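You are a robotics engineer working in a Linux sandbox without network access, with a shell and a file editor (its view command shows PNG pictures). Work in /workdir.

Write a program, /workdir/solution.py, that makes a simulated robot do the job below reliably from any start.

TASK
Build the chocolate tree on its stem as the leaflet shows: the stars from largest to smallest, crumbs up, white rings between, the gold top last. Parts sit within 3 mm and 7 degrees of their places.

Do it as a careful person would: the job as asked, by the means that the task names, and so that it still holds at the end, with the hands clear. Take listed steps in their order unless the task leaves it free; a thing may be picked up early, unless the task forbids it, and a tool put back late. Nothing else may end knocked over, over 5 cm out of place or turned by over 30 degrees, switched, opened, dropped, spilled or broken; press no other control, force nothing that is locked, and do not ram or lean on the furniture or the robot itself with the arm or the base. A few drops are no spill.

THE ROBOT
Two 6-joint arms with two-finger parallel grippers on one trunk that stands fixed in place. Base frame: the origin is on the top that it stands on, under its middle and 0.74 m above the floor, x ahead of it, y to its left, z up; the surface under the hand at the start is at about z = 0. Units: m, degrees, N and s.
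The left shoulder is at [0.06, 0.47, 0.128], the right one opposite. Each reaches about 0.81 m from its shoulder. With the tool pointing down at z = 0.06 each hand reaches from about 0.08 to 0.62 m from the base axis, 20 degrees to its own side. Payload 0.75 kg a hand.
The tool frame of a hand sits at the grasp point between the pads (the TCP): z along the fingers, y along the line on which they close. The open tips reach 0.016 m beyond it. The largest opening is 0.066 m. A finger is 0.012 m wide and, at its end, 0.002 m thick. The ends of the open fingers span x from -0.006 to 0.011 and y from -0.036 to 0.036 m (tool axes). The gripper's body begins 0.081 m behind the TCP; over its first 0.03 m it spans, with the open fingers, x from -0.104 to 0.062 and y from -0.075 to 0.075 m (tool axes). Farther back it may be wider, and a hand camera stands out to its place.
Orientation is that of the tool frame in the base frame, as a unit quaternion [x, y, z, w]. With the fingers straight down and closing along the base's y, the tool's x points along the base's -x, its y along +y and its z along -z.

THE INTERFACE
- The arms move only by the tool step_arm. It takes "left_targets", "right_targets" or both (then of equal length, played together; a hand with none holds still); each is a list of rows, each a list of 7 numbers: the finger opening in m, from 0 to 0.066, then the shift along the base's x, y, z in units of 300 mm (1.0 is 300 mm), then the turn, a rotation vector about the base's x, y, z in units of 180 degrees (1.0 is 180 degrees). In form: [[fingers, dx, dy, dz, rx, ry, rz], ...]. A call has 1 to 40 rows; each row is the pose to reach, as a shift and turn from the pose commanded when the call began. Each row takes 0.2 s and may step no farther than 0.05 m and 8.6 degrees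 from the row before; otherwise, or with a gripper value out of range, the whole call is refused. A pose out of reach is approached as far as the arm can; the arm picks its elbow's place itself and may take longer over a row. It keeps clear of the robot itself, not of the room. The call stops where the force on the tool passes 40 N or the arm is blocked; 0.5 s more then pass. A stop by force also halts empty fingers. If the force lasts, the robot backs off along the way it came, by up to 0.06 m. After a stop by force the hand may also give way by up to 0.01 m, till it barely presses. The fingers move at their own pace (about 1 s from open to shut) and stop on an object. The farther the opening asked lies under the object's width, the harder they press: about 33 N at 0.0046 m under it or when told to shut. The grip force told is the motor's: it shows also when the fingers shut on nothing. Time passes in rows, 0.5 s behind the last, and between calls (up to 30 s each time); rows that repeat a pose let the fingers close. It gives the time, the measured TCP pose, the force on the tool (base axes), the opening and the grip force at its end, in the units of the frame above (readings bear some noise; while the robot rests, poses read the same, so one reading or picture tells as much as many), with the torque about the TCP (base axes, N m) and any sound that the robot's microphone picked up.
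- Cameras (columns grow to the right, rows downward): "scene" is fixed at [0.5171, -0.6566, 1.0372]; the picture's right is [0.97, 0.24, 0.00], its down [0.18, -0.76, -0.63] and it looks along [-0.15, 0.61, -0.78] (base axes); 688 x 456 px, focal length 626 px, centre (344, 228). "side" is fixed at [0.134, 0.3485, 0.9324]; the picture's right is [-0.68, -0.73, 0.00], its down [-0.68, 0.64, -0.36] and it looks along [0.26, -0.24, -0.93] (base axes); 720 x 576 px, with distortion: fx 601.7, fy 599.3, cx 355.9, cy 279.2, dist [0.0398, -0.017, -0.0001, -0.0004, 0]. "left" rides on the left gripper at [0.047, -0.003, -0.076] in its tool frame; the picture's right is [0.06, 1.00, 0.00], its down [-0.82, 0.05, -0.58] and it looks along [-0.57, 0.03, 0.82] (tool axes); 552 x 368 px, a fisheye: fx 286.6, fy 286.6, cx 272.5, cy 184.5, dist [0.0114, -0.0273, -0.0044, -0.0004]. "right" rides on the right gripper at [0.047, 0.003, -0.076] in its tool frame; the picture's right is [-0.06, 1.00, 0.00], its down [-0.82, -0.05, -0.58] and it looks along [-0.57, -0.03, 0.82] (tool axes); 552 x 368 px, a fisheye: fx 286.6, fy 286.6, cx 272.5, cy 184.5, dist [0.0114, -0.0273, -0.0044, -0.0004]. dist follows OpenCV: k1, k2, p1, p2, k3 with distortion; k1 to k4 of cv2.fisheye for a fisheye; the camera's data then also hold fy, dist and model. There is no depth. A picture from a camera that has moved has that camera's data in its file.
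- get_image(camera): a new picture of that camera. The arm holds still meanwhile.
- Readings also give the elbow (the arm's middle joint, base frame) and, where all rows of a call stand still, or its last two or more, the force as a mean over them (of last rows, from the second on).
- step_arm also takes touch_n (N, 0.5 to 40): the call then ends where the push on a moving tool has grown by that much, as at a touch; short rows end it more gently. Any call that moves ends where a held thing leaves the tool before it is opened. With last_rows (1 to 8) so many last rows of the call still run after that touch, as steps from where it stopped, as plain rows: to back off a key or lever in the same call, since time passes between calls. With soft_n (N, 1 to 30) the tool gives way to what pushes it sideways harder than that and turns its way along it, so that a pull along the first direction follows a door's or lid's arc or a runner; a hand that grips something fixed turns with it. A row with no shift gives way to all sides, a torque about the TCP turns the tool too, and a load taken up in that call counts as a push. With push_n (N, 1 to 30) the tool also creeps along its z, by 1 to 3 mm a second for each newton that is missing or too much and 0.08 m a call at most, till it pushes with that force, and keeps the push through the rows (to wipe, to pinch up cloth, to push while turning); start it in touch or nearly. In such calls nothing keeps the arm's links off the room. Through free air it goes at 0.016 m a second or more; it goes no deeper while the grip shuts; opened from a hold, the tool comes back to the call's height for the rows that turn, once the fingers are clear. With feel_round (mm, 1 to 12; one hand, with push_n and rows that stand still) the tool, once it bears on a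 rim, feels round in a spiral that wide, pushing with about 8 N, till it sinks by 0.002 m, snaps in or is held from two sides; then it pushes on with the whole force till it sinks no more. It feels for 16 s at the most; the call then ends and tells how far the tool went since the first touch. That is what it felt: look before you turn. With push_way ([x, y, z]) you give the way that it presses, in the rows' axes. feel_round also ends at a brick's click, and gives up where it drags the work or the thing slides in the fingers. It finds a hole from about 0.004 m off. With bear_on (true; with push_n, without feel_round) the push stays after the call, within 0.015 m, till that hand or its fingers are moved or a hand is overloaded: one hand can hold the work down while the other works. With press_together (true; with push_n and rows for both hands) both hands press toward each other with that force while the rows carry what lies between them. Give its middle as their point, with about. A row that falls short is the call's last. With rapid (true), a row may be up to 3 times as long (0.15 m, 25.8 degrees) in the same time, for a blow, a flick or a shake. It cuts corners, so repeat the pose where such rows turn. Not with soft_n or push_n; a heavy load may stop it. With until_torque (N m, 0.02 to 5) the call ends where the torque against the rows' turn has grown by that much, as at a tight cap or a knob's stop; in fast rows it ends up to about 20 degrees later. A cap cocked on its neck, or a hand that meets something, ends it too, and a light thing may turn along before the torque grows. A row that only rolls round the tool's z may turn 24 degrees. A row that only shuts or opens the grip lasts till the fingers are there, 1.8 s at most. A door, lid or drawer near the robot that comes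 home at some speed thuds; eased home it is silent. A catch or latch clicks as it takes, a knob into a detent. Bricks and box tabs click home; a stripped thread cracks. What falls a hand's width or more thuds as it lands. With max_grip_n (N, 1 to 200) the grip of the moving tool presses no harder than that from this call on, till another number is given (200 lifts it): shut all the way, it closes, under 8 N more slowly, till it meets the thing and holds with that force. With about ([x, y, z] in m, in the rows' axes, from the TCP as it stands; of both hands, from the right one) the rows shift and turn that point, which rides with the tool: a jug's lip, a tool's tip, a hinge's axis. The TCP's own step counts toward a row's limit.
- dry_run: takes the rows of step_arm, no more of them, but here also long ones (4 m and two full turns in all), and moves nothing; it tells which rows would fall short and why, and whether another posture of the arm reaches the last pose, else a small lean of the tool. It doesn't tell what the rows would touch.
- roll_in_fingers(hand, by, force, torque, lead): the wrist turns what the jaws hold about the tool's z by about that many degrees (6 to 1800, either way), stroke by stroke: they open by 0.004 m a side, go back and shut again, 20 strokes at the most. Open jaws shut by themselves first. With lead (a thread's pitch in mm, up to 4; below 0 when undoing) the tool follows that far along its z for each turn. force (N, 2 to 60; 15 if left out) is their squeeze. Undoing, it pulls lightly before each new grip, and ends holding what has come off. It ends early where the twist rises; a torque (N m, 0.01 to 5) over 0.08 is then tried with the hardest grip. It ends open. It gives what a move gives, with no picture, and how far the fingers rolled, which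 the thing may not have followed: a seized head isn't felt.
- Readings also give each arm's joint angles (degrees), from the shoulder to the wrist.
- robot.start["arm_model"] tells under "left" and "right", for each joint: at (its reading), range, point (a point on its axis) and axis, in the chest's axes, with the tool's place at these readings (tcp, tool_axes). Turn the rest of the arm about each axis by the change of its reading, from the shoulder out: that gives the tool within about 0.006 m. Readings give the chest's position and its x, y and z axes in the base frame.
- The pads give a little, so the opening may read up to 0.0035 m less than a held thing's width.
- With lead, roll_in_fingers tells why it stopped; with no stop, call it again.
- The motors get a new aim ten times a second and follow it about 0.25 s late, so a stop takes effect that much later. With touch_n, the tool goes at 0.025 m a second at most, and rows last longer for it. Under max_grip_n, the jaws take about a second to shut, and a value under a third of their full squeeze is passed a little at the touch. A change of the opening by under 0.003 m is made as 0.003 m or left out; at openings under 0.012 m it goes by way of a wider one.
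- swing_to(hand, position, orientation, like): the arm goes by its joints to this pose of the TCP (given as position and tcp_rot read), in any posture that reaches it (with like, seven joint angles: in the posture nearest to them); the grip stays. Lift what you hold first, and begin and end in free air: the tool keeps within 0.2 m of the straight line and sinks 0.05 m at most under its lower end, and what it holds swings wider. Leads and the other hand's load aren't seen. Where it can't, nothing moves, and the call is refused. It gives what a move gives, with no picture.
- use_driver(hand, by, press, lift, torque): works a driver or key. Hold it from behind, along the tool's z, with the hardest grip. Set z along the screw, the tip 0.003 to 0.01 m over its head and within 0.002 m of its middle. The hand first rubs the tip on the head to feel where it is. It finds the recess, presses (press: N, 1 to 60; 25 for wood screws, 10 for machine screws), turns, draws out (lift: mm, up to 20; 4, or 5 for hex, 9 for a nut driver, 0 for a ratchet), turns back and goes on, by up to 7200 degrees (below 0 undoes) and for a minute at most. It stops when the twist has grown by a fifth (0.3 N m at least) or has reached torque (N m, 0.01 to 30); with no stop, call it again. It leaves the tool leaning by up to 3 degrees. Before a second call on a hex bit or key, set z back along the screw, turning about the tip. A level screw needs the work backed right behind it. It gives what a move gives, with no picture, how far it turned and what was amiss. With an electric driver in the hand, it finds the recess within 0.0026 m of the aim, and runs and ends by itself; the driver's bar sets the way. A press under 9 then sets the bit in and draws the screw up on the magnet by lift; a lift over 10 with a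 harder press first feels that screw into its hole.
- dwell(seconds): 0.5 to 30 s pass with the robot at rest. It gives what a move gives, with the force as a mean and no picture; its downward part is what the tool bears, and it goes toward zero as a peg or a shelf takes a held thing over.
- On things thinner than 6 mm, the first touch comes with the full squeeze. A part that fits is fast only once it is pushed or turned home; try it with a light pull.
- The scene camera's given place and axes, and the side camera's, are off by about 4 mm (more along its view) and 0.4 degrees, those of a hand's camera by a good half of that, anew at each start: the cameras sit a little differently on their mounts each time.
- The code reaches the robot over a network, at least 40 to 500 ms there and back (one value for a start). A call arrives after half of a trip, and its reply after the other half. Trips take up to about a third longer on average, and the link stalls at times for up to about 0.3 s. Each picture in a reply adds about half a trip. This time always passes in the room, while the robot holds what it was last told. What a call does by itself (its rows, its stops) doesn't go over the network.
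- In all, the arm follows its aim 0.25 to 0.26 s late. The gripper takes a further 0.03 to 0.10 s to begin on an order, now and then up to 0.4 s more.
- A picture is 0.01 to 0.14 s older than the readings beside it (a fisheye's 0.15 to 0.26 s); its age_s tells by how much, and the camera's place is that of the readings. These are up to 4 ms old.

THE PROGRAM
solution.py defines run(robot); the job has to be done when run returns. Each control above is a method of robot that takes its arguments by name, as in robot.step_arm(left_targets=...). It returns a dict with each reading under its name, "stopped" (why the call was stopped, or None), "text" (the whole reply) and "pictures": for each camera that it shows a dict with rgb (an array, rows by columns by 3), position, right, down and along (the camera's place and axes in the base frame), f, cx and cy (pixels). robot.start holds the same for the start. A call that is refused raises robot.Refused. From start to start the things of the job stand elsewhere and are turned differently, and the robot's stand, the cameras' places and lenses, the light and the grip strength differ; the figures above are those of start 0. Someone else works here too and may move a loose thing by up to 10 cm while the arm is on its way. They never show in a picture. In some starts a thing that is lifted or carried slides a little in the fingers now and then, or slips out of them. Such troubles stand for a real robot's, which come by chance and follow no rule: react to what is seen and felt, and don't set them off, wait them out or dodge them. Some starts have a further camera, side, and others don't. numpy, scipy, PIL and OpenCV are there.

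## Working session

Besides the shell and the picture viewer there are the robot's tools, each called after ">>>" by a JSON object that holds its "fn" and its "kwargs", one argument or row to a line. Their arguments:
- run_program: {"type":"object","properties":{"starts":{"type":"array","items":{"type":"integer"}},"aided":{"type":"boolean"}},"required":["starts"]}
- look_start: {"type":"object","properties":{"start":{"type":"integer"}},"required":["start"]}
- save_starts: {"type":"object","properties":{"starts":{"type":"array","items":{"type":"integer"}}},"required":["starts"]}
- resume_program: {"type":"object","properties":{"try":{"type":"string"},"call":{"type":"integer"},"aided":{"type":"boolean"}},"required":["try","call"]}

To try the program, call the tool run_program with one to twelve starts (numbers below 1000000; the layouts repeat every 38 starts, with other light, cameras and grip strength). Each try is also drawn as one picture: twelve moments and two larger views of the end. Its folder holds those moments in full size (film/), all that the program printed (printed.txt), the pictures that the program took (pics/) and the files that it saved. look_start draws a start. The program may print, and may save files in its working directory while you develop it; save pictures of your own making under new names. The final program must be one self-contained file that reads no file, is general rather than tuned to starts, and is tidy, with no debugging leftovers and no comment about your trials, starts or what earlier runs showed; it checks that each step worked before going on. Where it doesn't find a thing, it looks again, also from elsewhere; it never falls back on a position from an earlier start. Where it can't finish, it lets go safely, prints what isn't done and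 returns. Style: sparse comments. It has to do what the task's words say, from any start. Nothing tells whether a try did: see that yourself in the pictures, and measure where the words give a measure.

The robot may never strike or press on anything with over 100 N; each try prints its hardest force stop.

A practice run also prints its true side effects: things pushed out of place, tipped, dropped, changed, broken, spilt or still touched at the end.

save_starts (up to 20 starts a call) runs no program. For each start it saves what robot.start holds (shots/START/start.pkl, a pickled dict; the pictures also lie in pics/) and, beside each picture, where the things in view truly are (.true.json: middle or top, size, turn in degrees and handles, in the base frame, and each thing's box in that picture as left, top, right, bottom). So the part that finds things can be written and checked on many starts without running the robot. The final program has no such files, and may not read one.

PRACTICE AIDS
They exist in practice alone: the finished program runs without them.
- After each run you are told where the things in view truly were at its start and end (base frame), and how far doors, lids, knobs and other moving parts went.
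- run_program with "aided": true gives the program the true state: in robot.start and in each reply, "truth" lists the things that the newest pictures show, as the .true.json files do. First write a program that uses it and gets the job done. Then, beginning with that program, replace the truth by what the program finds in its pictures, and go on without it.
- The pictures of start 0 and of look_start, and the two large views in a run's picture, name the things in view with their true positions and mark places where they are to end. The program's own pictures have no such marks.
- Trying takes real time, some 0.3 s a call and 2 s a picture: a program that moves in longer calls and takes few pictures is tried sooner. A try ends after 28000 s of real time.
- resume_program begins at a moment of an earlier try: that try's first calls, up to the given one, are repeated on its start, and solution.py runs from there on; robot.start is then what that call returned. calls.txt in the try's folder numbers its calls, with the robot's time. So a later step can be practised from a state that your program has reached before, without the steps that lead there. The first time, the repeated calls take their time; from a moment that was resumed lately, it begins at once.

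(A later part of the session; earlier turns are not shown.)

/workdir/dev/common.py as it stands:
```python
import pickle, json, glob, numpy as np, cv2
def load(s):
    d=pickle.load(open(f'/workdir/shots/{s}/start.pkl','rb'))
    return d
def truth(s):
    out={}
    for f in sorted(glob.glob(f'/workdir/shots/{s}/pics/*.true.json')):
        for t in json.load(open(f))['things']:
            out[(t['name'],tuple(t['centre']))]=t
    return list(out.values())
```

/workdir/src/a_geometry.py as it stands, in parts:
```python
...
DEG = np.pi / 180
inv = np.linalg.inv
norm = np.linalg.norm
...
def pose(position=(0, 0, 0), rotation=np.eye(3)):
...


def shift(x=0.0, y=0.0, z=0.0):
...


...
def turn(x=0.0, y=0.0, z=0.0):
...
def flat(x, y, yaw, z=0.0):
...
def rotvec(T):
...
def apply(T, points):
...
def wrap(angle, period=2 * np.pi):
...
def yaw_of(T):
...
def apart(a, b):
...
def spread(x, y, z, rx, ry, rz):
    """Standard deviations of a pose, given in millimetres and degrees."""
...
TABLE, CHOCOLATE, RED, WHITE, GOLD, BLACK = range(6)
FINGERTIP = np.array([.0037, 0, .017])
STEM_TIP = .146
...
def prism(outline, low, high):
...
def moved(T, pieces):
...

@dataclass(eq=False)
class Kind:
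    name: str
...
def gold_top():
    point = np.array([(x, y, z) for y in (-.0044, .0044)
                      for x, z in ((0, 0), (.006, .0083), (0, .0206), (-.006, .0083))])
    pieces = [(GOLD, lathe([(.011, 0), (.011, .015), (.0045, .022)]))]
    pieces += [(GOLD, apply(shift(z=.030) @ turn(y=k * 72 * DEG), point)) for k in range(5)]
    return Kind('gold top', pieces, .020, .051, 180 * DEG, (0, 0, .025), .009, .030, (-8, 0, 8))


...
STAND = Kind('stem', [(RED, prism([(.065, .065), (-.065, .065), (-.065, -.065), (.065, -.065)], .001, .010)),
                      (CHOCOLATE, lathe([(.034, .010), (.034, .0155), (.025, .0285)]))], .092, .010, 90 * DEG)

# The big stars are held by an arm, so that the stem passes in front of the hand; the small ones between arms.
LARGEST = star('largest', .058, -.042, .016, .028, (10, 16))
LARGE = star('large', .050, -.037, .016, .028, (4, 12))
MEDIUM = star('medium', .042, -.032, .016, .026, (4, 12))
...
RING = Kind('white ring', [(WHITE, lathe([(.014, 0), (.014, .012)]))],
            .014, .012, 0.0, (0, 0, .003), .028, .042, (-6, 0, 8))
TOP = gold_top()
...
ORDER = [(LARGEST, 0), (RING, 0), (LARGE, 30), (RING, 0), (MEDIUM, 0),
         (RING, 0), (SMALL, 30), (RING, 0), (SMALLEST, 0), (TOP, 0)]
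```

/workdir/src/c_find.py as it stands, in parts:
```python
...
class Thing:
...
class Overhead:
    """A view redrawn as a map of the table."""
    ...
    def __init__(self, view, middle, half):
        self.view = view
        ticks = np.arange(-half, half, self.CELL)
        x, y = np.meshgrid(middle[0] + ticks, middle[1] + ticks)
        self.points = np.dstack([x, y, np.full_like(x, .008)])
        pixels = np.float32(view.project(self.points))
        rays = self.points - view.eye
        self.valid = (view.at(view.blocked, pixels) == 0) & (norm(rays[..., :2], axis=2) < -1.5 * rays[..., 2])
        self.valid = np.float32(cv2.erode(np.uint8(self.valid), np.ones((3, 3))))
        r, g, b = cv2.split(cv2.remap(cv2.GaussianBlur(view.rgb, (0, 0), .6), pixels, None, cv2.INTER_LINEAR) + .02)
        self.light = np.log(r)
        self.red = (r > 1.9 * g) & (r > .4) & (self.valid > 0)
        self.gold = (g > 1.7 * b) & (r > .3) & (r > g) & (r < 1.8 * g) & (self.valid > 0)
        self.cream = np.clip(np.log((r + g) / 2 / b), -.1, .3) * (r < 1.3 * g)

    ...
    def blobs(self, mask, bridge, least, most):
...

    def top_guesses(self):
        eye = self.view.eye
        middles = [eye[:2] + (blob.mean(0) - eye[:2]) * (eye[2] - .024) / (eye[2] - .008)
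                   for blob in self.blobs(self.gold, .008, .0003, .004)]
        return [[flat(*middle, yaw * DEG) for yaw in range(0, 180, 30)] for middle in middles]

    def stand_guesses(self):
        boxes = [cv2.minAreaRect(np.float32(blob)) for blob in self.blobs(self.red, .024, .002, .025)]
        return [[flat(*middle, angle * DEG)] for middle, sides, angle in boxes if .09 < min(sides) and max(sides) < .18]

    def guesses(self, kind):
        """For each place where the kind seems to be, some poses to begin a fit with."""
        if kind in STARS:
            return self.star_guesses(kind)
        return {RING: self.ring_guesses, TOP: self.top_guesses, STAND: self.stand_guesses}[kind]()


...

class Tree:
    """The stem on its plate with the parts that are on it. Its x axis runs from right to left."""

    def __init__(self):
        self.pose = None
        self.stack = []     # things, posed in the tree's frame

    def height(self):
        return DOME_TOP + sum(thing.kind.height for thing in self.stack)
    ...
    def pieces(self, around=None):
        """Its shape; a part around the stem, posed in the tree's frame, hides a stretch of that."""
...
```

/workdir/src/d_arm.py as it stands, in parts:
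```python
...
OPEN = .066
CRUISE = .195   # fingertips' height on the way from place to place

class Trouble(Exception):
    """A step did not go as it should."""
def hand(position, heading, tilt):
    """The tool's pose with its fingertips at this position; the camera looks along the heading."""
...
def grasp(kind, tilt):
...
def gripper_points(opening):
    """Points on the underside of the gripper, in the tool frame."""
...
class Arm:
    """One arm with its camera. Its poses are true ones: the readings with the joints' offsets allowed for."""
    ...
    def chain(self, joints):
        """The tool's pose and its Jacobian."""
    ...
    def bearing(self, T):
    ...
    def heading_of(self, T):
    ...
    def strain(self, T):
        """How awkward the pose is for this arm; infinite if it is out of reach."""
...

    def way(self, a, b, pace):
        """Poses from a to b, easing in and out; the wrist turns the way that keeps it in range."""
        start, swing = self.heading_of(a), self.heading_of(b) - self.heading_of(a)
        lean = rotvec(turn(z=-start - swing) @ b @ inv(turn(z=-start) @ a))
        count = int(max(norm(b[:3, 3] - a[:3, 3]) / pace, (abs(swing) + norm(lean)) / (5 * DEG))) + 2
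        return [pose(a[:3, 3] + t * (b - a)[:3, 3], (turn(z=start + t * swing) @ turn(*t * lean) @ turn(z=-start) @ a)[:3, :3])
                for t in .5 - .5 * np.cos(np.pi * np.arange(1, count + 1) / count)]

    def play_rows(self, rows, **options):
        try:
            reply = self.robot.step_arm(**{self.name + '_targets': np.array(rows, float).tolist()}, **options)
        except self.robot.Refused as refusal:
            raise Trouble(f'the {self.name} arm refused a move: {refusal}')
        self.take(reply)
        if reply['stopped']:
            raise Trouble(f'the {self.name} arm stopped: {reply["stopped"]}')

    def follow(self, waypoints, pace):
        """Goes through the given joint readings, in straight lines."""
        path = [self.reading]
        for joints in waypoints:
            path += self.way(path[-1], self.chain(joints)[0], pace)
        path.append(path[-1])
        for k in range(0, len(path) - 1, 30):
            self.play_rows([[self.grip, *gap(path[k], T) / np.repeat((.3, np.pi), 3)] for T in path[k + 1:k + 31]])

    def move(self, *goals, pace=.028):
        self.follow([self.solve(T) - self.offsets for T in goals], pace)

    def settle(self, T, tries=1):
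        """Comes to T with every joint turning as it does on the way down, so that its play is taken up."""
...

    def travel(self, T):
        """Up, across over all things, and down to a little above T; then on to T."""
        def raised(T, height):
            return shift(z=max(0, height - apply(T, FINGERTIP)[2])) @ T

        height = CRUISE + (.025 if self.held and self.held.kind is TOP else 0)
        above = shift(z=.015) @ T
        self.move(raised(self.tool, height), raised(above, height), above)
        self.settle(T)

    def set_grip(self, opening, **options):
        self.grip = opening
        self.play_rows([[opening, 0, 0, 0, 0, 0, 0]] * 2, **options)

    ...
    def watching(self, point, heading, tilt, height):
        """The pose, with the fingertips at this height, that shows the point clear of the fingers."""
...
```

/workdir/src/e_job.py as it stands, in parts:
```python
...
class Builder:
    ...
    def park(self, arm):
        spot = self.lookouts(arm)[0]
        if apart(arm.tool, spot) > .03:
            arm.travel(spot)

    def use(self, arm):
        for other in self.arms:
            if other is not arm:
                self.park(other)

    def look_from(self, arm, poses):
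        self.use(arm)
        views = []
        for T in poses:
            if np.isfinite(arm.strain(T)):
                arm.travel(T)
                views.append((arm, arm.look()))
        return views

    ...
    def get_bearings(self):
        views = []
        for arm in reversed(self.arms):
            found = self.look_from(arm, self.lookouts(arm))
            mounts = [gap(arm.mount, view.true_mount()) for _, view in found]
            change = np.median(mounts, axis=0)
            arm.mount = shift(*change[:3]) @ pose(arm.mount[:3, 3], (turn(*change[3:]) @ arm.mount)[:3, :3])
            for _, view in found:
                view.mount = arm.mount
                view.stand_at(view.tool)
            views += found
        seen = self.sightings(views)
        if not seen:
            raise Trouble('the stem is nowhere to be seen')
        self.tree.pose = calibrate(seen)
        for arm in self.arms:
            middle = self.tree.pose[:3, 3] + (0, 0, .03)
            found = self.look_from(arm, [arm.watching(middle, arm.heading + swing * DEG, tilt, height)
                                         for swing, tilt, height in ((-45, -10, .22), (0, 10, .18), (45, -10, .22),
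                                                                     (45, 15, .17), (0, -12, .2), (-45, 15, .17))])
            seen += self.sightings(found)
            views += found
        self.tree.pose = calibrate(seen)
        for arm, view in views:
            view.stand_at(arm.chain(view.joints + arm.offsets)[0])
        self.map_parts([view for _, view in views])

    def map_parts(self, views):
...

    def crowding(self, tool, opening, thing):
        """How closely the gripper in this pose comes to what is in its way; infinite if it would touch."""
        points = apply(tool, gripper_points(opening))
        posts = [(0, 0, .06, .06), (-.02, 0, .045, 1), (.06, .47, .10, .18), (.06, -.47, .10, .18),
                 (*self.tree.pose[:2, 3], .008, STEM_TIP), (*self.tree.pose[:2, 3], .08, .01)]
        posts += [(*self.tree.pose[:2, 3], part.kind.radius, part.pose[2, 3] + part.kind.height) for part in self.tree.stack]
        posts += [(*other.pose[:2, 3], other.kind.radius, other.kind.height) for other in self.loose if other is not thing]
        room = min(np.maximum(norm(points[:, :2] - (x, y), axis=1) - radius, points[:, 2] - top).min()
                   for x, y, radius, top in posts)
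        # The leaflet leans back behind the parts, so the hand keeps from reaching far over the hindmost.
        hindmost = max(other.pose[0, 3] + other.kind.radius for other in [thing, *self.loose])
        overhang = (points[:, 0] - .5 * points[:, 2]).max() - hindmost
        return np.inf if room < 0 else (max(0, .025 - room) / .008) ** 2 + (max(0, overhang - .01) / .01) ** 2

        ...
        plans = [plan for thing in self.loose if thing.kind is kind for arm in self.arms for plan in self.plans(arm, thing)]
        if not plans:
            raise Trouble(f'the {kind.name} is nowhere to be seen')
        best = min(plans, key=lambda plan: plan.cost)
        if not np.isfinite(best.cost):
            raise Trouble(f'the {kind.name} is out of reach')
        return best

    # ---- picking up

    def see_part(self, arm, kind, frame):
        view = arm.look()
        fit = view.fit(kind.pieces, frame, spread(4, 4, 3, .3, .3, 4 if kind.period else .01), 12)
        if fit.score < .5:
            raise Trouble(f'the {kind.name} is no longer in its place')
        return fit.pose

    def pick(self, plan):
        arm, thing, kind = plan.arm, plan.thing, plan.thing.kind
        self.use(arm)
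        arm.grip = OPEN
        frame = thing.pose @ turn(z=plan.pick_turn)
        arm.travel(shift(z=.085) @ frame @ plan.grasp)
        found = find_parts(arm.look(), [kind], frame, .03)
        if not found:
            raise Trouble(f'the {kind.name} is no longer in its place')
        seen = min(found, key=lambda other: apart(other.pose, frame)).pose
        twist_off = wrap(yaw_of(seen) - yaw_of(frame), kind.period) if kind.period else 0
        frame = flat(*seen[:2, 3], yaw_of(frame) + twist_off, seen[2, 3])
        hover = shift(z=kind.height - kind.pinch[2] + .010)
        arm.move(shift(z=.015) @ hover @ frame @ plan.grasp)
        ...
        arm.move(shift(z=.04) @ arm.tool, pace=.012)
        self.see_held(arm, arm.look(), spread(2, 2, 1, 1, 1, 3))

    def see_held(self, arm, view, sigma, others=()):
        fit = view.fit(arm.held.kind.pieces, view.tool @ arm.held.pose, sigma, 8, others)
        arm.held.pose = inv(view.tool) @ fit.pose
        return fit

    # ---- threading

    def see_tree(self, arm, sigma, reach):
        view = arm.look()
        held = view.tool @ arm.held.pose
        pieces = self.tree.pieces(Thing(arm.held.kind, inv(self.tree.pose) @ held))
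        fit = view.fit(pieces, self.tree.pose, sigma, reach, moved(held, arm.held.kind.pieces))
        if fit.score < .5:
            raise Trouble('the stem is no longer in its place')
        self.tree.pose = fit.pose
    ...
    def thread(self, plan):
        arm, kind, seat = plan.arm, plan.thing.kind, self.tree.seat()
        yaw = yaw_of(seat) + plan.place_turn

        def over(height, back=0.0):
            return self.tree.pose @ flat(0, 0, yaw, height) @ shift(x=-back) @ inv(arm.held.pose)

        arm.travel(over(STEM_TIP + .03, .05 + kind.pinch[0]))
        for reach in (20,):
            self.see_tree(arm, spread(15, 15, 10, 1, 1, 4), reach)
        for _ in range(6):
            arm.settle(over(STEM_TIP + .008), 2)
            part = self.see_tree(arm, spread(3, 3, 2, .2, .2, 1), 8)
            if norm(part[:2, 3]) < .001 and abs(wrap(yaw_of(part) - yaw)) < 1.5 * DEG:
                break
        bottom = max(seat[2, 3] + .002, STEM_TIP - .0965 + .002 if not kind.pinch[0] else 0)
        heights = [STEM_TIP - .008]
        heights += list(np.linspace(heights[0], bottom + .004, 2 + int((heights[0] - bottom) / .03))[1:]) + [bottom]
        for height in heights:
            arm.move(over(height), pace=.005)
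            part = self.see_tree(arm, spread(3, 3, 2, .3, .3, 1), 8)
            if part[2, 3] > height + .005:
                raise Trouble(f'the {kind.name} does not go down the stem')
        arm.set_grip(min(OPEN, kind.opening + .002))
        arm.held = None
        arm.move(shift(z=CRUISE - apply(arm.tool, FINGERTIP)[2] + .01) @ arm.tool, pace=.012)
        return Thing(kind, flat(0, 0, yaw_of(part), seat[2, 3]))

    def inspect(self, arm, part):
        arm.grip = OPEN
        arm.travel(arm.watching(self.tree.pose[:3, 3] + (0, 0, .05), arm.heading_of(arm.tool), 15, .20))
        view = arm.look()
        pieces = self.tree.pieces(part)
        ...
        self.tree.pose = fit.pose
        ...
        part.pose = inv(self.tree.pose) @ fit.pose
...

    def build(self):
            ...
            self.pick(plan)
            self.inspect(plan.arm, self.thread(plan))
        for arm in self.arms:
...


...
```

View /workdir/dev/v.jpg

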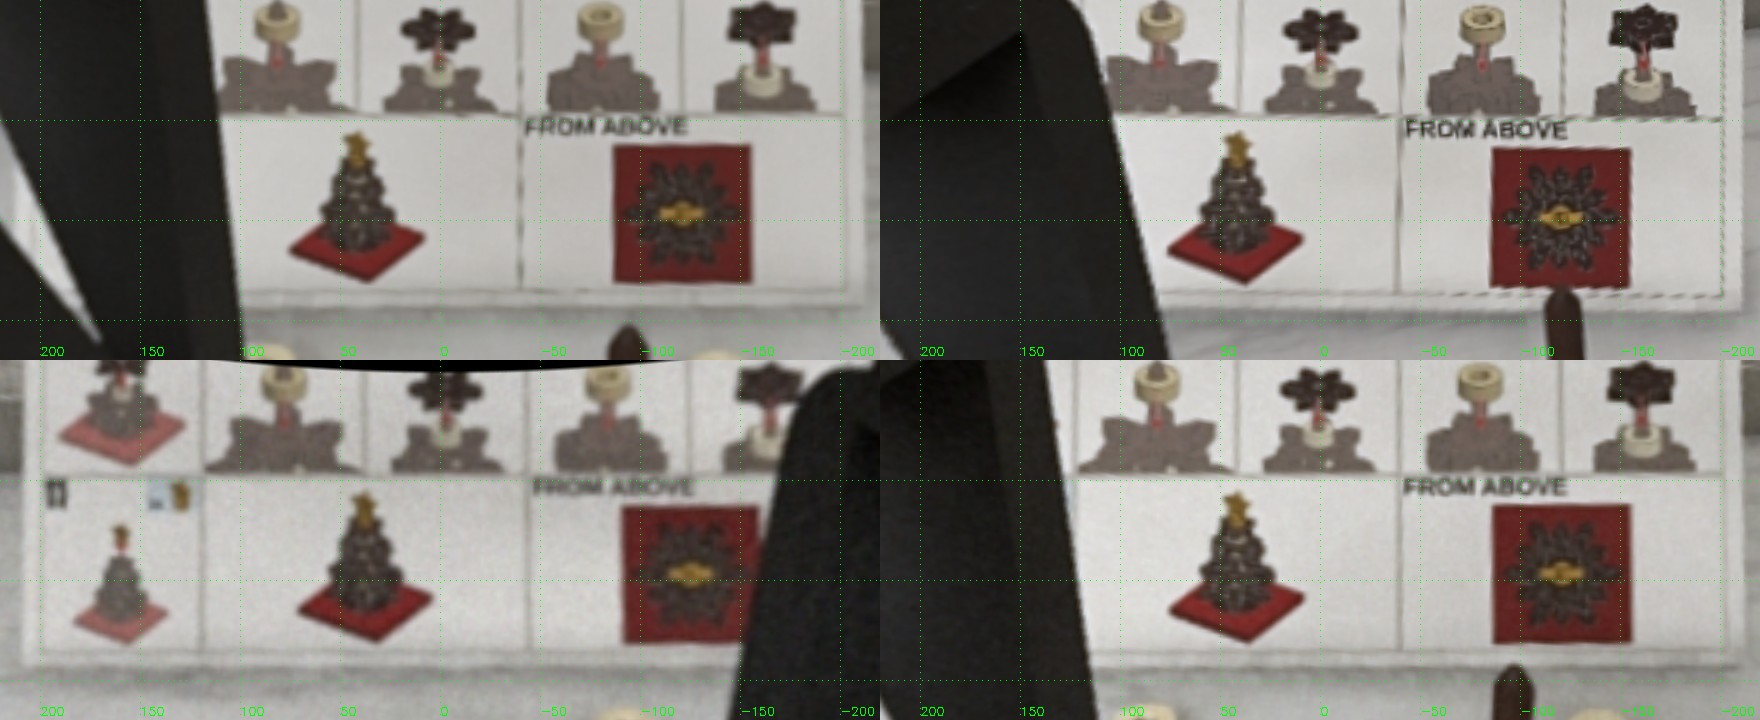

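```bash
cd /workdir/src; python3 - <<'E'
p='a_geometry.py'; t=open(p).read()
t=t.replace('''# The big stars''','''# The leaflet is known by its two red prints; its frame is at the middle of its foot.
LEAFLET_SLOPE = 63 * DEG
LEAFLET = Kind('leaflet', moved(turn(y=-LEAFLET_SLOPE), [
    (RED, prism([(.0185, -.155), (.0875, -.155), (.0875, -.0865), (.0185, -.0865)], 0, .0001)),
    (RED, prism([(.035, .076), (.0185, .036), (.041, .0075), (.054, .045)], 0, .0001))]), .21, .265)

# The big stars''')
t=t.replace("(10, 16))","(10, 18))").replace("(4, 12))","(4, 12, 20))").replace("(-8, 0, 8))","(-8, 0, 8, 16))").replace("(-6, 0, 8))","(-6, 0, 8, 16, 26))")
open(p,'w').write(t)
p='c_find.py'; t=open(p).read()
t=t.replace("(r > 1.9 * g) & (r > .4) & (self","(r > 1.9 * g) & (r > .3) & (self")
old=t[t.index("    def top_guesses"):t.index("    def stand_guesses")]
t=t.replace(old,'''    def raised(self, blob, height):
        """Where a blob's middle is if it lies at this height."""
        eye = self.view.eye
        return eye[:2] + (blob.mean(0) - eye[:2]) * (eye[2] - height) / (eye[2] - .008)

    def top_guesses(self):
        return [[flat(*self.raised(blob, .024), yaw * DEG) for yaw in range(0, 180, 30)]
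                for blob in self.blobs(self.gold, .008, .0003, .004)]

    def leaflet_guesses(self):
        square = LEAFLET.pieces[0][1].mean(0)
        return [[flat(*self.raised(blob, square[2]), yaw * DEG) @ shift(*-square[:2]) for yaw in (-15, 0, 15)]
                for blob in self.blobs(self.red, .012, .0006, .008)]

''')
t=t.replace("STAND: self.stand_guesses}[kind]()","STAND: self.stand_guesses,\n                LEAFLET: self.leaflet_guesses}[kind]()")
t=t.replace('''class Tree:''','''def find_leaflet(views):
    fits = []
    for view in views:
        for guesses in Overhead(view, view.eye, .45).guesses(LEAFLET):
            fits += [view.fit(LEAFLET.pieces, guess, spread(20, 20, 2, .4, .4, 12), 14) for guess in guesses]
    fits = [fit for fit in fits if fit.score > .65 and fit.points > 40]
    return max(fits, key=lambda fit: fit.points * (fit.score - .5)).pose if fits else None


class Tree:''')
open(p,'w').write(t)

p='d_arm.py'; t=open(p).read()
old=t[t.index("    def travel(self"):t.index("    def set_grip")]
t=t.replace(old,'''    def within_reach(self, T):
        """T, drawn in toward the shoulder if the arm would be near straight."""
        wrist = apply(T, apply(inv(self.tool_at_zero), self.pivots[4])) - self.pivots[1]
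        longest = .975 * (norm(self.pivots[2] - self.pivots[1]) + norm(self.pivots[4] - self.pivots[2]))
        most = np.sqrt(max(longest ** 2 - wrist[2] ** 2, 0))
        return shift(*wrist[:2] * min(0, most / norm(wrist[:2]) - 1)) @ T

    def lifted(self, T, height):
        """The pose above T with the fingertips at least this high."""
        rise = height - apply(T, FINGERTIP)[2]
        return self.within_reach(shift(z=rise) @ T) if rise > 0 else T

''')
t=t.replace("CRUISE = .195 ","CRUISE = .200 ")
t=t.replace('''        if reply['stopped']:
            raise''','''        if reply['stopped'] and 'touch_n' not in options:
            raise''')
t=t.replace("def follow(self, waypoints, pace):","def follow(self, waypoints, pace, **options):").replace("for T in path[k + 1:k + 31]])","for T in path[k + 1:k + 31]],\n                           **options)")
t=t.replace("def move(self, *goals, pace=.028):","def move(self, *goals, pace=.028, **options):").replace("for T in goals], pace)","for T in goals], pace, **options)")
t=t.replace("    def way(self, a, b, pace):","    def way(self, a, b, pace):")
open(p,'w').write(t)

p='e_job.py'; t=open(p).read()
old=t[t.index("@dataclass\nclass Plan"):t.index("    def use(self")]
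t=t.replace(old,'''# Upright cylinders (x, y, radius, top) that stand for the robot's trunk and shoulders.
ROBOT = [(0, 0, .058, .08), (-.02, 0, .035, 1), *[(.06, y, radius, top) for y in (-.47, .47)
                                                   for radius, top in ((.11, .02), (.066, .2))]]


@dataclass
class Plan:
    arm: Arm
    thing: Thing
    grasp: np.ndarray   # the tool's pose in the thing's frame
    pick_turn: float    # of the thing's frame, by its symmetry
    place_turn: float
    cost: float
    spot: np.ndarray    # where on the table it is to go; None for the stem


class Builder:
    def __init__(self, robot):
        self.arms = [Arm(robot, 'left'), Arm(robot, 'right')]
        self.tree = Tree()
        self.leaflet = None
        self.loose = []

    # ---- getting about

    def posts(self, skip=None):
        x, y = self.tree.pose[:2, 3]
        posts = [(x, y, .008, STEM_TIP), *[(*apply(self.tree.pose, np.array([a, b, 0]))[:2], .03, .01)
                                           for a in (-.042, 0, .042) for b in (-.042, 0, .042)]]
        posts += [(x, y, part.kind.radius, part.pose[2, 3] + part.kind.height) for part in self.tree.stack]
        return ROBOT + posts + [(*thing.pose[:2, 3], thing.kind.radius, thing.kind.height)
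                                for thing in self.loose if thing is not skip]

    def room(self, points, posts):
        """The least distance from these points to the posts and to the leaflet."""
        room = [np.maximum(norm(points[:, :2] - (x, y), axis=1) - radius, points[:, 2] - top).min()
                for x, y, radius, top in posts]
        if self.leaflet is not None:
            x, y, z = apply(inv(self.leaflet), points).T
            face = z * np.cos(LEAFLET_SLOPE) - x * np.sin(LEAFLET_SLOPE)
            room.append(np.max([face, abs(y) - LEAFLET.radius, z - LEAFLET.height, x - .2], axis=0).min() - .003)
        return min(room, default=np.inf)

    def travel(self, arm, T):
        """Up, across over all things and round the leaflet, and down to T."""
        height = CRUISE + (arm.held.kind.pinch[2] if arm.held else 0)
        above = arm.within_reach(shift(z=.015) @ T)
        start, end = arm.lifted(arm.tool, height), arm.lifted(above, height)
        points = gripper_points(OPEN)
        if arm.held:
            points = np.vstack([points, *(corners for _, corners in moved(arm.held.pose, arm.held.kind.pieces))])
        ways = arm.way(start, end, .03)
        for back in (0, .05, .1, .15):
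            middle = shift(x=-back) @ ways[(len(ways) - 1) // 2]
            if all(self.room(apply(T, points), []) > .02 for T in arm.way(start, middle, .03) + arm.way(middle, end, .03)):
                break
        else:
            back = 0
        arm.move(start, *([middle] if back else []), end, above)
        arm.settle(T)

    def lookouts(self, arm):
        ys = (.44, .33, .22, .11) if arm.side > 0 else (-.36, -.25, -.14, -.03)
        return [arm.within_reach(hand((.25, y, .28), -90 * DEG * arm.side, -10 * DEG)) for y in ys]

    def park(self, arm):
        spot = self.lookouts(arm)[0]
        if apart(arm.tool, spot) > .03:
            self.travel(arm, spot)

''')
t=t.replace('''            if np.isfinite(arm.strain(T)):
                arm.travel(T)''','''            T = arm.within_reach(T)
            if np.isfinite(arm.strain(T)) and self.room(apply(T, gripper_points(OPEN)), ROBOT) > .02:
                arm.travel(T)''')
t=t.replace("arm.travel(","self.travel(arm, ")
t=t.replace('''        self.map_parts([view''','''        self.leaflet = find_leaflet([view for _, view in views])
        self.map_parts([view''')
old=t[t.index("    def crowding(self"):t.index("    # ---- picking up")]
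t=t.replace(old,'''    def easiest(self, arm, kind, frame, hold, rise, posts):
        """The least cost of holding the kind at this frame and lifting it, and the frame's turn for that."""
        best = (np.inf, 0.0)
        points = gripper_points(kind.opening)
        angles = np.arange(0, 359 * DEG, kind.period or 20 * DEG)
        tools = [(angle, frame @ turn(z=angle) @ hold) for angle in angles]
        for angle, T in sorted(tools, key=lambda pair: abs(arm.heading_of(pair[1]) - arm.bearing(pair[1]))):
            if abs(arm.heading_of(T) - arm.heading) > 110 * DEG:
                continue
            top = arm.lifted(T, CRUISE)
            room = min(self.room(apply(pose((T + t * (top - T))[:3, 3], T[:3, :3]), points), posts) for t in (0, .25, .5))
            cost = (max(0, .025 - room) / .008) ** 2
            if room > 0 and cost + ((arm.heading_of(T) - arm.bearing(T)) / (100 * DEG)) ** 2 < best[0]:
                best = min(best, (cost + max(arm.strain(T), arm.strain(shift(z=rise) @ T)), angle))
        return best

    def best_plan(self, thing, arms, spot=None):
        """The easiest way to take the thing to the stem, or to a spot on the table."""
        kind, seat, posts = thing.kind, self.tree.pose @ self.tree.seat(), self.posts(thing)
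        best = Plan(arms[0], thing, None, 0, 0, np.inf, spot)
        for arm in arms:
            for rank, tilt in enumerate(kind.tilts):
                hold, cost = grasp(kind, tilt), rank * (1 + (spot is None and tilt > 0 and not kind.pinch[0])) / 2
                if spot is None:
                    place = self.easiest(arm, kind, seat, hold, STEM_TIP + .025 - seat[2, 3], ROBOT)
                else:
                    place = self.easiest(arm, kind, spot, hold, .05, posts)
                if cost + place[0] < best.cost:
                    pick = self.easiest(arm, kind, thing.pose, hold, .07, posts)
                    if cost + place[0] + pick[0] < best.cost:
                        best = Plan(arm, thing, hold, pick[1], place[1], cost + place[0] + pick[0], spot)
        return best

    def free_spots(self, thing):
        """Clear places on the table, those first that both arms reach best."""
        posts, spots = self.posts(thing), []
        for x in np.arange(.11, .46, .02):
            for y in np.arange(-.2, .25, .02):
                room = self.room(np.array([(x, y, 0.0)]), posts) - thing.kind.radius
                far = max(norm(arm.pivots[0, :2] - (x, y)) for arm in self.arms)
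                if room > .02:
                    spots.append((far + 2 * max(0, .05 - room) + max(0, .15 - apart(shift(x, y), self.tree.pose)), x, y))
        chosen = []
        for _, x, y in sorted(spots):
            if all(apart(shift(x, y), other) > .05 for other in chosen):
                chosen.append(shift(x, y))
        return chosen[:4]

    def relay_plan(self, thing):
        """One arm sets the thing down where the other, which reaches the stem better, can take it."""
        giver, taker = sorted(self.arms, key=lambda arm: -norm(arm.pivots[0, :2] - self.tree.pose[:2, 3]))
        plans, lying = [], thing.pose
        for spot in self.free_spots(thing):
            spot = spot @ turn(z=(giver.bearing(spot) + taker.bearing(spot)) / 2 + 90 * DEG)
            plans.append(self.best_plan(thing, [giver], spot))
            thing.pose = spot
            plans[-1].cost += self.best_plan(thing, [taker]).cost + 2
            thing.pose = lying
        return plans

    def plan(self, kind):
        things = [thing for thing in self.loose if thing.kind is kind]
        if not things:
            raise Trouble(f'the {kind.name} is nowhere to be seen')
        plans = [self.best_plan(thing, self.arms) for thing in things]
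        if min(plan.cost for plan in plans) > 4:
            plans += [plan for thing in things for plan in self.relay_plan(thing)]
        best = min(plans, key=lambda plan: plan.cost)
        if not np.isfinite(best.cost):
            raise Trouble(f'the {kind.name} is out of reach')
        return best

''')
t=t.replace("shift(z=.085) @ frame","shift(z=.07) @ frame")
t=t.replace('''    # ---- threading
''','''    def put_down(self, arm, spot):
        thing = arm.held
        self.travel(arm, shift(z=.03) @ spot @ inv(thing.pose))
        arm.move(shift(z=.005) @ spot @ inv(thing.pose), pace=.006)
        arm.move(shift(z=-.006) @ spot @ inv(thing.pose), pace=.002, touch_n=4)
        self.loose.append(Thing(thing.kind, flat(*(arm.tool @ thing.pose)[:2, 3], yaw_of(arm.tool @ thing.pose))))
        arm.set_grip(thing.kind.opening)
        arm.held = None
        arm.move(arm.within_reach(shift(z=.05) @ arm.tool), pace=.01)

    # ---- threading
''')
t=t.replace('''            self.inspect(plan.arm, self.thread(plan))''','''            if plan.spot is None:
                self.inspect(plan.arm, self.thread(plan))
            else:
                self.put_down(plan.arm, plan.spot @ turn(z=plan.place_turn))''')
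t=t.replace("arm.move(shift(z=CRUISE - apply(arm.tool, FINGERTIP)[2] + .01) @ arm.tool, pace=.012)","arm.move(shift(z=STEM_TIP + .012 + kind.pinch[2] - apply(arm.tool, FINGERTIP)[2]) @ arm.tool, pace=.012)")
t=t.replace("arm.watching(self.tree.pose[:3, 3] + (0, 0, .05), arm.heading_of(arm.tool), 15, .20)","arm.watching(self.tree.pose[:3, 3] + (0, 0, .05), arm.bearing(self.tree.pose), 15, CRUISE)")
open(p,'w').write(t)
E
cd ../dev; cat > t5.py <<'E'
from lib import *
import time,sys
class R:
    def __init__(s,d): s.start=d
for s in range(int(sys.argv[1]),38,2):
    b=Builder(R(load(s))); TH=things(truth(s)); t0=time.time()
    T=[T for k,T in TH if k is STAND][0]; b.tree.pose=flat(*T[:2,3],90*DEG+wrap(yaw_of(T)-90*DEG,90*DEG))
    b.loose=[Thing(k,T) for k,T in TH if k is not STAND]; out=[]
    lf=[t for t in truth(s) if 'leaflet' in t['name']][0]; b.leaflet=flat(*lf['centre'][:2],(lf['yaw']+90)*DEG)@shift(x=-.096)
    while len(b.tree.stack)<10 and len(out)<20:
        kind=ORDER[len(b.tree.stack)][0]
        try: p=b.plan(kind)
        except Trouble as e: out.append('XX'); b.tree.stack.append(Thing(kind,b.tree.seat())); continue
        out.append('%s%d:%.1f%s'%(p.arm.name[0],round(np.degrees(np.arctan2(p.grasp[0,2],-p.grasp[2,2]))),p.cost,'' if p.spot is None else '>'))
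        if p.spot is None: b.loose.remove(p.thing); b.tree.stack.append(Thing(kind,b.tree.seat()))
        else: p.thing.pose=p.spot
    print(s,' '.join(out),'%.0fs'%(time.time()-t0),flush=True)
E
export OMP_NUM_THREADS=1 OPENBLAS_NUM_THREADS=1; (timeout 570 python3 t5.py 0 > o0.txt 2>&1 &  timeout 570 python3 t5.py 1 > o1.txt 2>&1; wait); cat o0.txt o1.txt | sort -n
```

```text
0 l10:0.1 l-6:0.0 l4:0.0 l-6:0.1 l4:0.1 r-6:2.3> l-6:0.0 r8:3.2> l-8:0.0 r16:3.7> l-6:0.0 l-8:0.1 r-8:2.2> l-8:0.2 20s
1 l10:0.1 l-6:0.0 l4:0.1 l-6:1.2 l4:0.8 l8:2.0 l16:3.5 l16:3.5 l-8:0.8 r8:3.5> l-8:0.3 10s
2 l10:0.0 l-6:0.0 r4:0.1 r-6:0.2 l4:0.1 l-6:0.3 r-8:0.0 r-6:0.3 l-8:0.1 r-8:0.7 4s
3 l10:0.4 r-6:0.4 r4:0.2 l0:0.5 l4:0.2 l-6:1.2 r-8:0.1 r0:1.4 l0:0.6 r-8:0.2 5s
4 r10:0.1 r-6:0.0 r4:0.1 r-6:0.0 l4:0.6 r-6:0.6 r-8:0.1 l16:3.0 l16:3.2 r-8:0.2 8s
5 l10:0.4 l-6:0.4 l4:0.0 l16:3.2 l4:2.0 r16:3.3 r16:3.5 r16:3.5 l0:0.7 r-8:2.9> l0:0.7 9s
6 l10:0.3 l-6:0.0 l4:0.0 l-6:0.0 l4:2.0 l-6:0.4 r-8:2.6> l-8:0.4 l8:2.8 l-8:0.0 r-8:2.5> l-8:0.0 8s
7 r10:0.1 r-6:0.1 r4:0.0 r-6:0.8 l12:0.9 l16:3.2 r-8:0.0 l16:3.2 l16:3.6 r-8:0.8 9s
8 l10:0.2 l-6:0.0 r4:0.1 l-6:0.1 l4:0.3 r8:2.9 r8:2.8 r8:2.9 l-8:1.6 r16:3.2 8s
9 r10:0.2 r-6:0.4 r4:0.0 l0:0.6 l4:0.2 r0:0.7 r-8:0.5 l0:2.9 l0:0.7 r0:0.9 6s
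10 l10:0.4 l-6:0.0 l4:0.1 l-6:0.4 l4:0.1 l-6:1.8 r-8:2.2> l-8:0.0 l16:3.5 l-8:0.4 l0:0.8 10s
11 r10:0.1 r-6:0.0 r4:0.1 r-6:0.0 l4:0.1 l-6:0.1 r-8:0.1 l-6:0.1 l0:0.7 r-8:0.2 3s
12 l10:0.0 r-6:0.0 r4:0.1 r-6:0.0 l4:2.0 l-6:0.6 r-8:0.0 l0:2.0 l-8:0.7 r-8:0.3 5s
13 l10:0.2 r-6:0.0 r4:0.1 l-6:0.0 l4:0.2 r-6:0.0 r-8:0.1 l-6:0.1 l-8:0.0 r-8:0.3 5s
14 l10:0.3 l-6:0.1 r4:0.0 r-6:0.5 l4:0.1 r-6:0.5 r-8:1.0 r0:0.7 l-8:0.4 r0:1.1 5s
15 l10:0.3 l-6:0.0 r4:0.2 l0:1.8 l4:0.2 r16:3.1 r16:3.8 r16:3.4 l-8:0.1 r16:3.6 8s
16 l10:0.4 l-6:0.0 r4:0.0 l-6:0.0 l4:0.2 r8:2.4 r8:2.4 r8:2.4 l-8:0.1 r-8:2.7> l-8:0.2 8s
17 l10:0.2 r0:1.4 r4:0.1 l8:2.0 l4:0.2 l8:2.0 r0:1.3 r-6:2.4 l8:2.3 r8:3.3 9s
18 l10:0.2 l-6:0.0 l4:0.4 l-6:0.8 l4:0.1 l8:2.2 r-8:2.1> l-8:0.0 r-6:2.0> l-6:0.0 l-8:0.6 r-8:2.2> l-8:0.1 11s
19 l10:0.3 l-6:0.0 r4:0.2 r-6:0.0 l4:0.0 l-6:0.2 r-8:0.1 r-6:0.6 l-8:0.1 r0:1.1 5s
20 l10:0.2 l-6:0.2 l4:0.2 l-6:0.4 l4:2.4 l8:2.0 l8:2.0 l16:3.9 l-8:0.1 r-8:2.2> l-8:0.1 10s
21 l10:0.3 l-6:0.1 l4:0.0 l-6:2.9 l4:2.1 r-6:2.0> l-6:0.0 r-8:2.3> l-8:0.0 r-6:2.0> l-6:0.0 l-8:0.1 r-8:2.4> l-8:0.1 16s
22 l10:0.1 l-6:0.0 r4:0.0 l-6:0.0 l4:1.3 r0:1.3 r0:1.2 r8:2.2 l-8:0.1 r8:2.5 5s
23 l10:0.4 l-6:0.0 l4:0.3 l-6:0.1 l4:0.3 r8:2.4 r8:2.5 r8:2.5 l-8:0.1 r-8:2.8> l-8:0.1 7s
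24 l10:0.1 l-6:0.0 l4:0.0 l-6:0.0 l4:1.9 l0:0.6 r-8:2.1> l-8:0.0 l16:3.0 l-8:0.1 r8:3.2> l-8:0.0 10s
25 l10:0.1 r-6:0.0 r4:0.1 l-6:0.0 l4:0.2 r-6:0.0 r-8:0.0 l-6:0.1 l-8:0.0 r-8:0.2 3s
26 r10:0.2 r-6:0.0 r4:0.0 r-6:0.4 l12:0.8 r16:3.0 r-8:0.0 l16:3.3 l16:3.7 r-8:0.3 9s
27 l10:0.3 l-6:0.0 l4:0.6 l-6:0.7 l4:0.2 l16:3.9 r-8:2.5> l-8:0.3 r-6:2.0> l-6:0.0 l-8:0.0 l16:3.6 11s
28 l10:0.3 l-6:0.0 l4:0.2 l0:1.2 l4:2.2 l0:1.9 r-8:2.1> l-8:0.0 l8:3.9 l-8:0.1 r-8:2.8> l-8:0.1 9s
29 l10:0.2 l-6:0.0 l4:0.0 l-6:0.1 l4:1.7 l-6:0.1 l16:3.7 l16:3.0 l-8:0.3 r-8:2.2> l-8:0.1 8s
30 l10:0.3 l-6:0.0 r4:0.1 l-6:0.1 l4:0.2 l-6:1.3 r0:2.0 r-6:1.7 l-8:0.3 r8:3.2 5s
31 l10:0.1 l-6:0.1 r4:0.1 l-6:0.8 l4:1.8 r8:2.8 r8:3.0 r8:2.7 l-8:0.1 r16:3.5 7s
32 l10:0.2 l-6:0.0 r4:0.0 l-6:0.0 l4:1.1 r0:0.6 r0:0.6 r0:0.6 l-8:0.1 r0:2.2 6s
33 l10:0.3 l-6:0.0 l4:0.0 l-6:0.1 l4:1.0 l-6:0.2 r16:3.6 r16:3.5 l-8:0.1 r16:3.5 6s
34 l10:0.2 l-6:0.0 r4:0.2 l-6:0.0 l4:1.1 r-6:1.4 r0:1.4 r0:1.6 l-8:0.1 r8:2.1 5s
35 l10:0.1 l-6:0.2 r4:0.2 r-6:0.4 l4:1.1 r-6:1.0 r-8:0.5 r0:1.1 l-8:0.3 r-8:0.6 5s
36 l10:0.1 l-6:0.0 l4:0.1 l-6:0.0 l4:0.1 r8:2.3 r8:2.5 r8:2.9 l-8:0.0 r-8:3.1> l-8:0.3 7s
37 l10:0.2 l-6:0.0 r4:0.0 l-6:0.0 l4:0.1 r8:2.0 r-8:1.9 r8:2.0 l-8:0.1 r8:2.4 6s
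```

```bash
cd /workdir/src; cat > z_debug.py <<'E'


# ================= development only
import pickle, time, traceback
np.set_printoptions(suppress=True, linewidth=220, precision=1)
KK = np.array([1e3] * 3 + [1 / DEG] * 3)
LOG = open('log.txt', 'w'); STATE = {'n': 0, 't': 0, 'fits': [], 'views': [], 'depth': 0, 'truth': {}}


def log(*a):
    print('%5.0f' % STATE['t'], *a, file=LOG, flush=True)


def p6(T):
    return np.r_[T[:3, 3], rotvec(T @ turn(z=-yaw_of(T)))[:2], yaw_of(T)] * KK


def hook(cls, name, before=None, after=None):
    f = getattr(cls, name)

    def g(self, *a, **k):
        if before: before(self, *a, **k)
        r = f(self, *a, **k)
        if after: after(self, r, *a, **k)
        return r
    setattr(cls, name, g)


class Spy:
    def __init__(s, robot):
        s.robot, s.start, s.Refused = robot, robot.start, robot.Refused; s.calls = 0

    def __getattr__(s, name):
        def call(**k):
            r = getattr(s.robot, name)(**k); s.calls += 1
            STATE['t'] = r.get('time_s', STATE['t']); STATE['last'] = r; STATE['calls'] = s.calls
            if r.get('stopped'): log('STOPPED call', s.calls, r['stopped'])
            if name == 'step_arm':
                h = 'left' if 'left_targets' in k else 'right'; STATE['force'] = np.array(r[h + '_force'])
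                for line in r['text'].split('\n'):
                    if 'sound' in line.lower() or 'heard' in line.lower(): log('SOUND', line[:200])
            if name == 'get_image':
                STATE['n'] += 1; STATE['pic'] = {a: b for a, b in r['pictures'][k['camera']].items() if a != 'rgb'}
            for t in r.get('truth', []):
                key = (t['name'], tuple(np.round(np.array(t['centre']) * 400).astype(int)), round(t['tilt'] / 4))
                if key not in STATE['truth'] and 'stem' in t['name']: log('TRUTH', t['name'], t['centre'], t['yaw'], t['tilt'])
                STATE['truth'][key] = 1
            return r
        return call


def after_look(arm, view):
    view.n = STATE['n']; b = STATE['b']
    STATE['views'].append(dict(n=view.n, arm=arm.name, pic=STATE['pic'], tool=view.tool, mount=view.mount, opening=view.opening, joints=arm.joints,
                               tree=b.tree.pose, stack=[(t.kind.name, t.pose) for t in b.tree.stack], call=STATE['calls'], truth=STATE['last'].get('truth'),
                               held=arm.held and (arm.held.kind.name, arm.held.pose)))


def after_fit(view, fit, pieces, guess, sigma, reach=8., others=()):
    import sys
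    who = sys._getframe(2).f_code.co_name
    if who in ('<listcomp>', 'find', 'true_mount', 'find_parts', 'find_leaflet', '<genexpr>') or not hasattr(view, 'n'): return
    STATE['fits'].append((view.n, who, moved(fit.pose, pieces), list(others), fit.score))
    log('   #%d %s c%d n%d s%.2f' % (view.n, who, pieces[0][0], fit.points, fit.score), gap(guess, fit.pose) * KK)


hook(Arm, 'look', after=after_look)
hook(View, 'fit', after=after_fit)
hook(Arm, 'settle', after=lambda s, r, T, *a: log('   settle', gap(T, s.tool) * KK) if a else None)
hook(Arm, 'set_grip', after=lambda s, r, w, **k: log('   grip', w, s.opening, STATE['last'][s.name + '_grip_force']))
hook(Builder, 'get_bearings', after=lambda s, r: log('bearings', [a.offsets / DEG for a in s.arms], 'tree', p6(s.tree.pose), 'leaflet', s.leaflet is not None and p6(s.leaflet)))
hook(Builder, 'map_parts', after=lambda s, r, *a, **k: log('map', [(t.kind.name, np.round(p6(t.pose)[[0, 1, 2, 5]]).tolist()) for t in s.loose]))
hook(Builder, 'plan', after=lambda s, p, k: log('PLAN call', STATE['calls'], k.name, p.arm.name, 'tilt %.0f cost %.1f' % (np.degrees(np.arctan2(p.grasp[0, 2], -p.grasp[2, 2])), p.cost), p6(p.thing.pose)[:2], p.spot is not None and p6(p.spot)[:2]))
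hook(Builder, 'pick', after=lambda s, r, p: log(' held off nominal', p6(p.grasp @ p.arm.held.pose)))
hook(Builder, 'see_tree', after=lambda s, r, *a, **k: log('  part in tree', p6(r), 'F', STATE['force']))
hook(Builder, 'inspect', after=lambda s, r, arm, part: log(' INSPECT', r, p6(part.pose), 'tree', p6(s.tree.pose)))
hook(Trouble, '__init__', before=lambda s, *a: log('TROUBLE call', STATE.get('calls'), *a))
_calibrate = calibrate


def calibrate(seen):
    T = _calibrate(seen)
    g = np.array([gap(arm.chain(v.joints + arm.offsets)[0], T @ inv(P) @ v.tool) * KK for arm, v, P in seen])
    log('calib', [a.name[0] for a, _, _ in seen].count('l'), len(seen), 'rms', np.sqrt((g ** 2).mean(0)), 'max', abs(g).max(0))
    return T


_run = run
hook(Builder, '__init__', after=lambda s, r, robot: STATE.update(b=s))


def run(robot):
    t0 = time.time()
    try:
        _run(Spy(robot))
    except Exception:
        log(traceback.format_exc()); print(traceback.format_exc()[-600:])
    log('real', time.time() - t0, 'cpu', time.process_time(), 'pics', STATE['n'], 'calls', STATE.get('calls'))
    pickle.dump((STATE['views'], STATE['fits']), open('log.pkl', 'wb'))
E
cat > /workdir/dev/build.sh <<'E'
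#!/bin/bash
cd /workdir/src
if [ "$1" = final ]; then cat [a-y]_*.py > ../solution.py; else cat [a-z]_*.py > ../solution.py; fi
python3 -m py_compile ../solution.py && wc -l ../solution.py
E
chmod +x /workdir/dev/build.sh; /workdir/dev/build.sh; df -h /workdir | tail -1
```

```text
1111 ../solution.py
/dev/vda        252G  1.7G   80G   3% /
```

>>> {"fn": "run_program", "kwargs": {
  "starts": [2,3],
  "aided": true
}}

```text
start 2: the program ran to its end; ended at 259 s after 130 calls; force stops 0; side effects: tree ring0 is still touched; picture: runs/008_start2/film.png
truly, at the start (base frame, m): chocolate tree stem middle [0.16, -0.004, 0.073], turned -79.0 degrees; largest chocolate star middle [0.131, 0.156, 0.006], turned -85.0 degrees; white chocolate ring middle [0.244, 0.151, 0.006], turned -95.0 degrees; large chocolate star middle [0.184, -0.165, 0.006], turned -70.0 degrees; white chocolate ring middle [0.311, -0.047, 0.006], turned -109.0 degrees; medium chocolate star middle [0.165, 0.301, 0.006], turned -43.0 degrees; white chocolate ring middle [0.302, 0.084, 0.006], turned 11.0 degrees; small chocolate star middle [0.191, -0.288, 0.006], turned -62.0 degrees; white chocolate ring middle [0.278, -0.243, 0.006], turned -67.0 degrees; smallest chocolate star middle [0.306, 0.275, 0.006], turned -79.0 degrees; gold tree top middle [0.301, -0.305, 0.026], turned -63.0 degrees; tree leaflet middle [0.463, -0.024, 0.133], turned -85.0 degrees
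truly, at the end (base frame, m): chocolate tree stem middle [0.16, -0.004, 0.073], turned -79.0 degrees; largest chocolate star middle [0.16, -0.004, 0.036], turned -79.0 degrees; white chocolate ring middle [0.16, -0.005, 0.098], turned -115.0 degrees; large chocolate star middle [0.184, -0.165, 0.006], turned -70.0 degrees; white chocolate ring middle [0.311, -0.047, 0.006], turned -109.0 degrees; medium chocolate star middle [0.165, 0.301, 0.006], turned -43.0 degrees; white chocolate ring middle [0.302, 0.084, 0.006], turned 11.0 degrees; small chocolate star middle [0.191, -0.288, 0.006], turned -62.0 degrees; white chocolate ring middle [0.278, -0.243, 0.006], turned -67.0 degrees; smallest chocolate star middle [0.306, 0.275, 0.006], turned -79.0 degrees; gold tree top middle [0.301, -0.305, 0.026], turned -63.0 degrees; tree leaflet middle [0.463, -0.024, 0.133], turned -85.0 degrees; pie dish middle [0.51, -0.53, 0.023], turned -90.0 degrees
Not done: the white ring does not go down the stem

start 3: the program ran to its end; ended at 288 s after 144 calls; force stops 0; side effects: tree ring2 is still touched; picture: runs/008_start3/film.png
truly, at the start (base frame, m): chocolate tree stem middle [0.219, -0.019, 0.073], turned -99.0 degrees; largest chocolate star middle [0.239, 0.133, 0.006], turned -94.0 degrees; white chocolate ring middle [0.344, 0.134, 0.006], turned 146.0 degrees; large chocolate star middle [0.236, -0.179, 0.006], turned -91.0 degrees; white chocolate ring middle [0.351, -0.067, 0.006], turned -64.0 degrees; medium chocolate star middle [0.161, 0.297, 0.006], turned -80.0 degrees; white chocolate ring middle [0.325, 0.205, 0.006], turned -107.0 degrees; small chocolate star middle [0.103, -0.314, 0.006], turned -65.0 degrees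; white chocolate ring middle [0.378, -0.187, 0.006], turned -111.0 degrees; smallest chocolate star middle [0.279, 0.337, 0.006], turned -92.0 degrees; gold tree top middle [0.303, -0.31, 0.026], turned -110.0 degrees; tree leaflet middle [0.494, 0.07, 0.133], turned -87.0 degrees
truly, at the end (base frame, m): chocolate tree stem middle [0.219, -0.02, 0.073], turned -99.0 degrees; largest chocolate star middle [0.219, -0.02, 0.036], turned -159.0 degrees; white chocolate ring middle [0.344, 0.134, 0.006], turned 146.0 degrees; large chocolate star middle [0.236, -0.179, 0.006], turned -91.0 degrees; white chocolate ring middle [0.351, -0.067, 0.006], turned -64.0 degrees; medium chocolate star middle [0.161, 0.297, 0.006], turned -80.0 degrees; white chocolate ring middle [0.219, -0.021, 0.07], turned -125.0 degrees; small chocolate star middle [0.103, -0.314, 0.006], turned -65.0 degrees; white chocolate ring middle [0.378, -0.187, 0.006], turned -111.0 degrees; smallest chocolate star middle [0.279, 0.337, 0.006], turned -92.0 degrees; gold tree top middle [0.303, -0.31, 0.026], turned -110.0 degrees; tree leaflet middle [0.494, 0.07, 0.133], turned -87.0 degrees
Not done: the white ring does not go down the stem
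```

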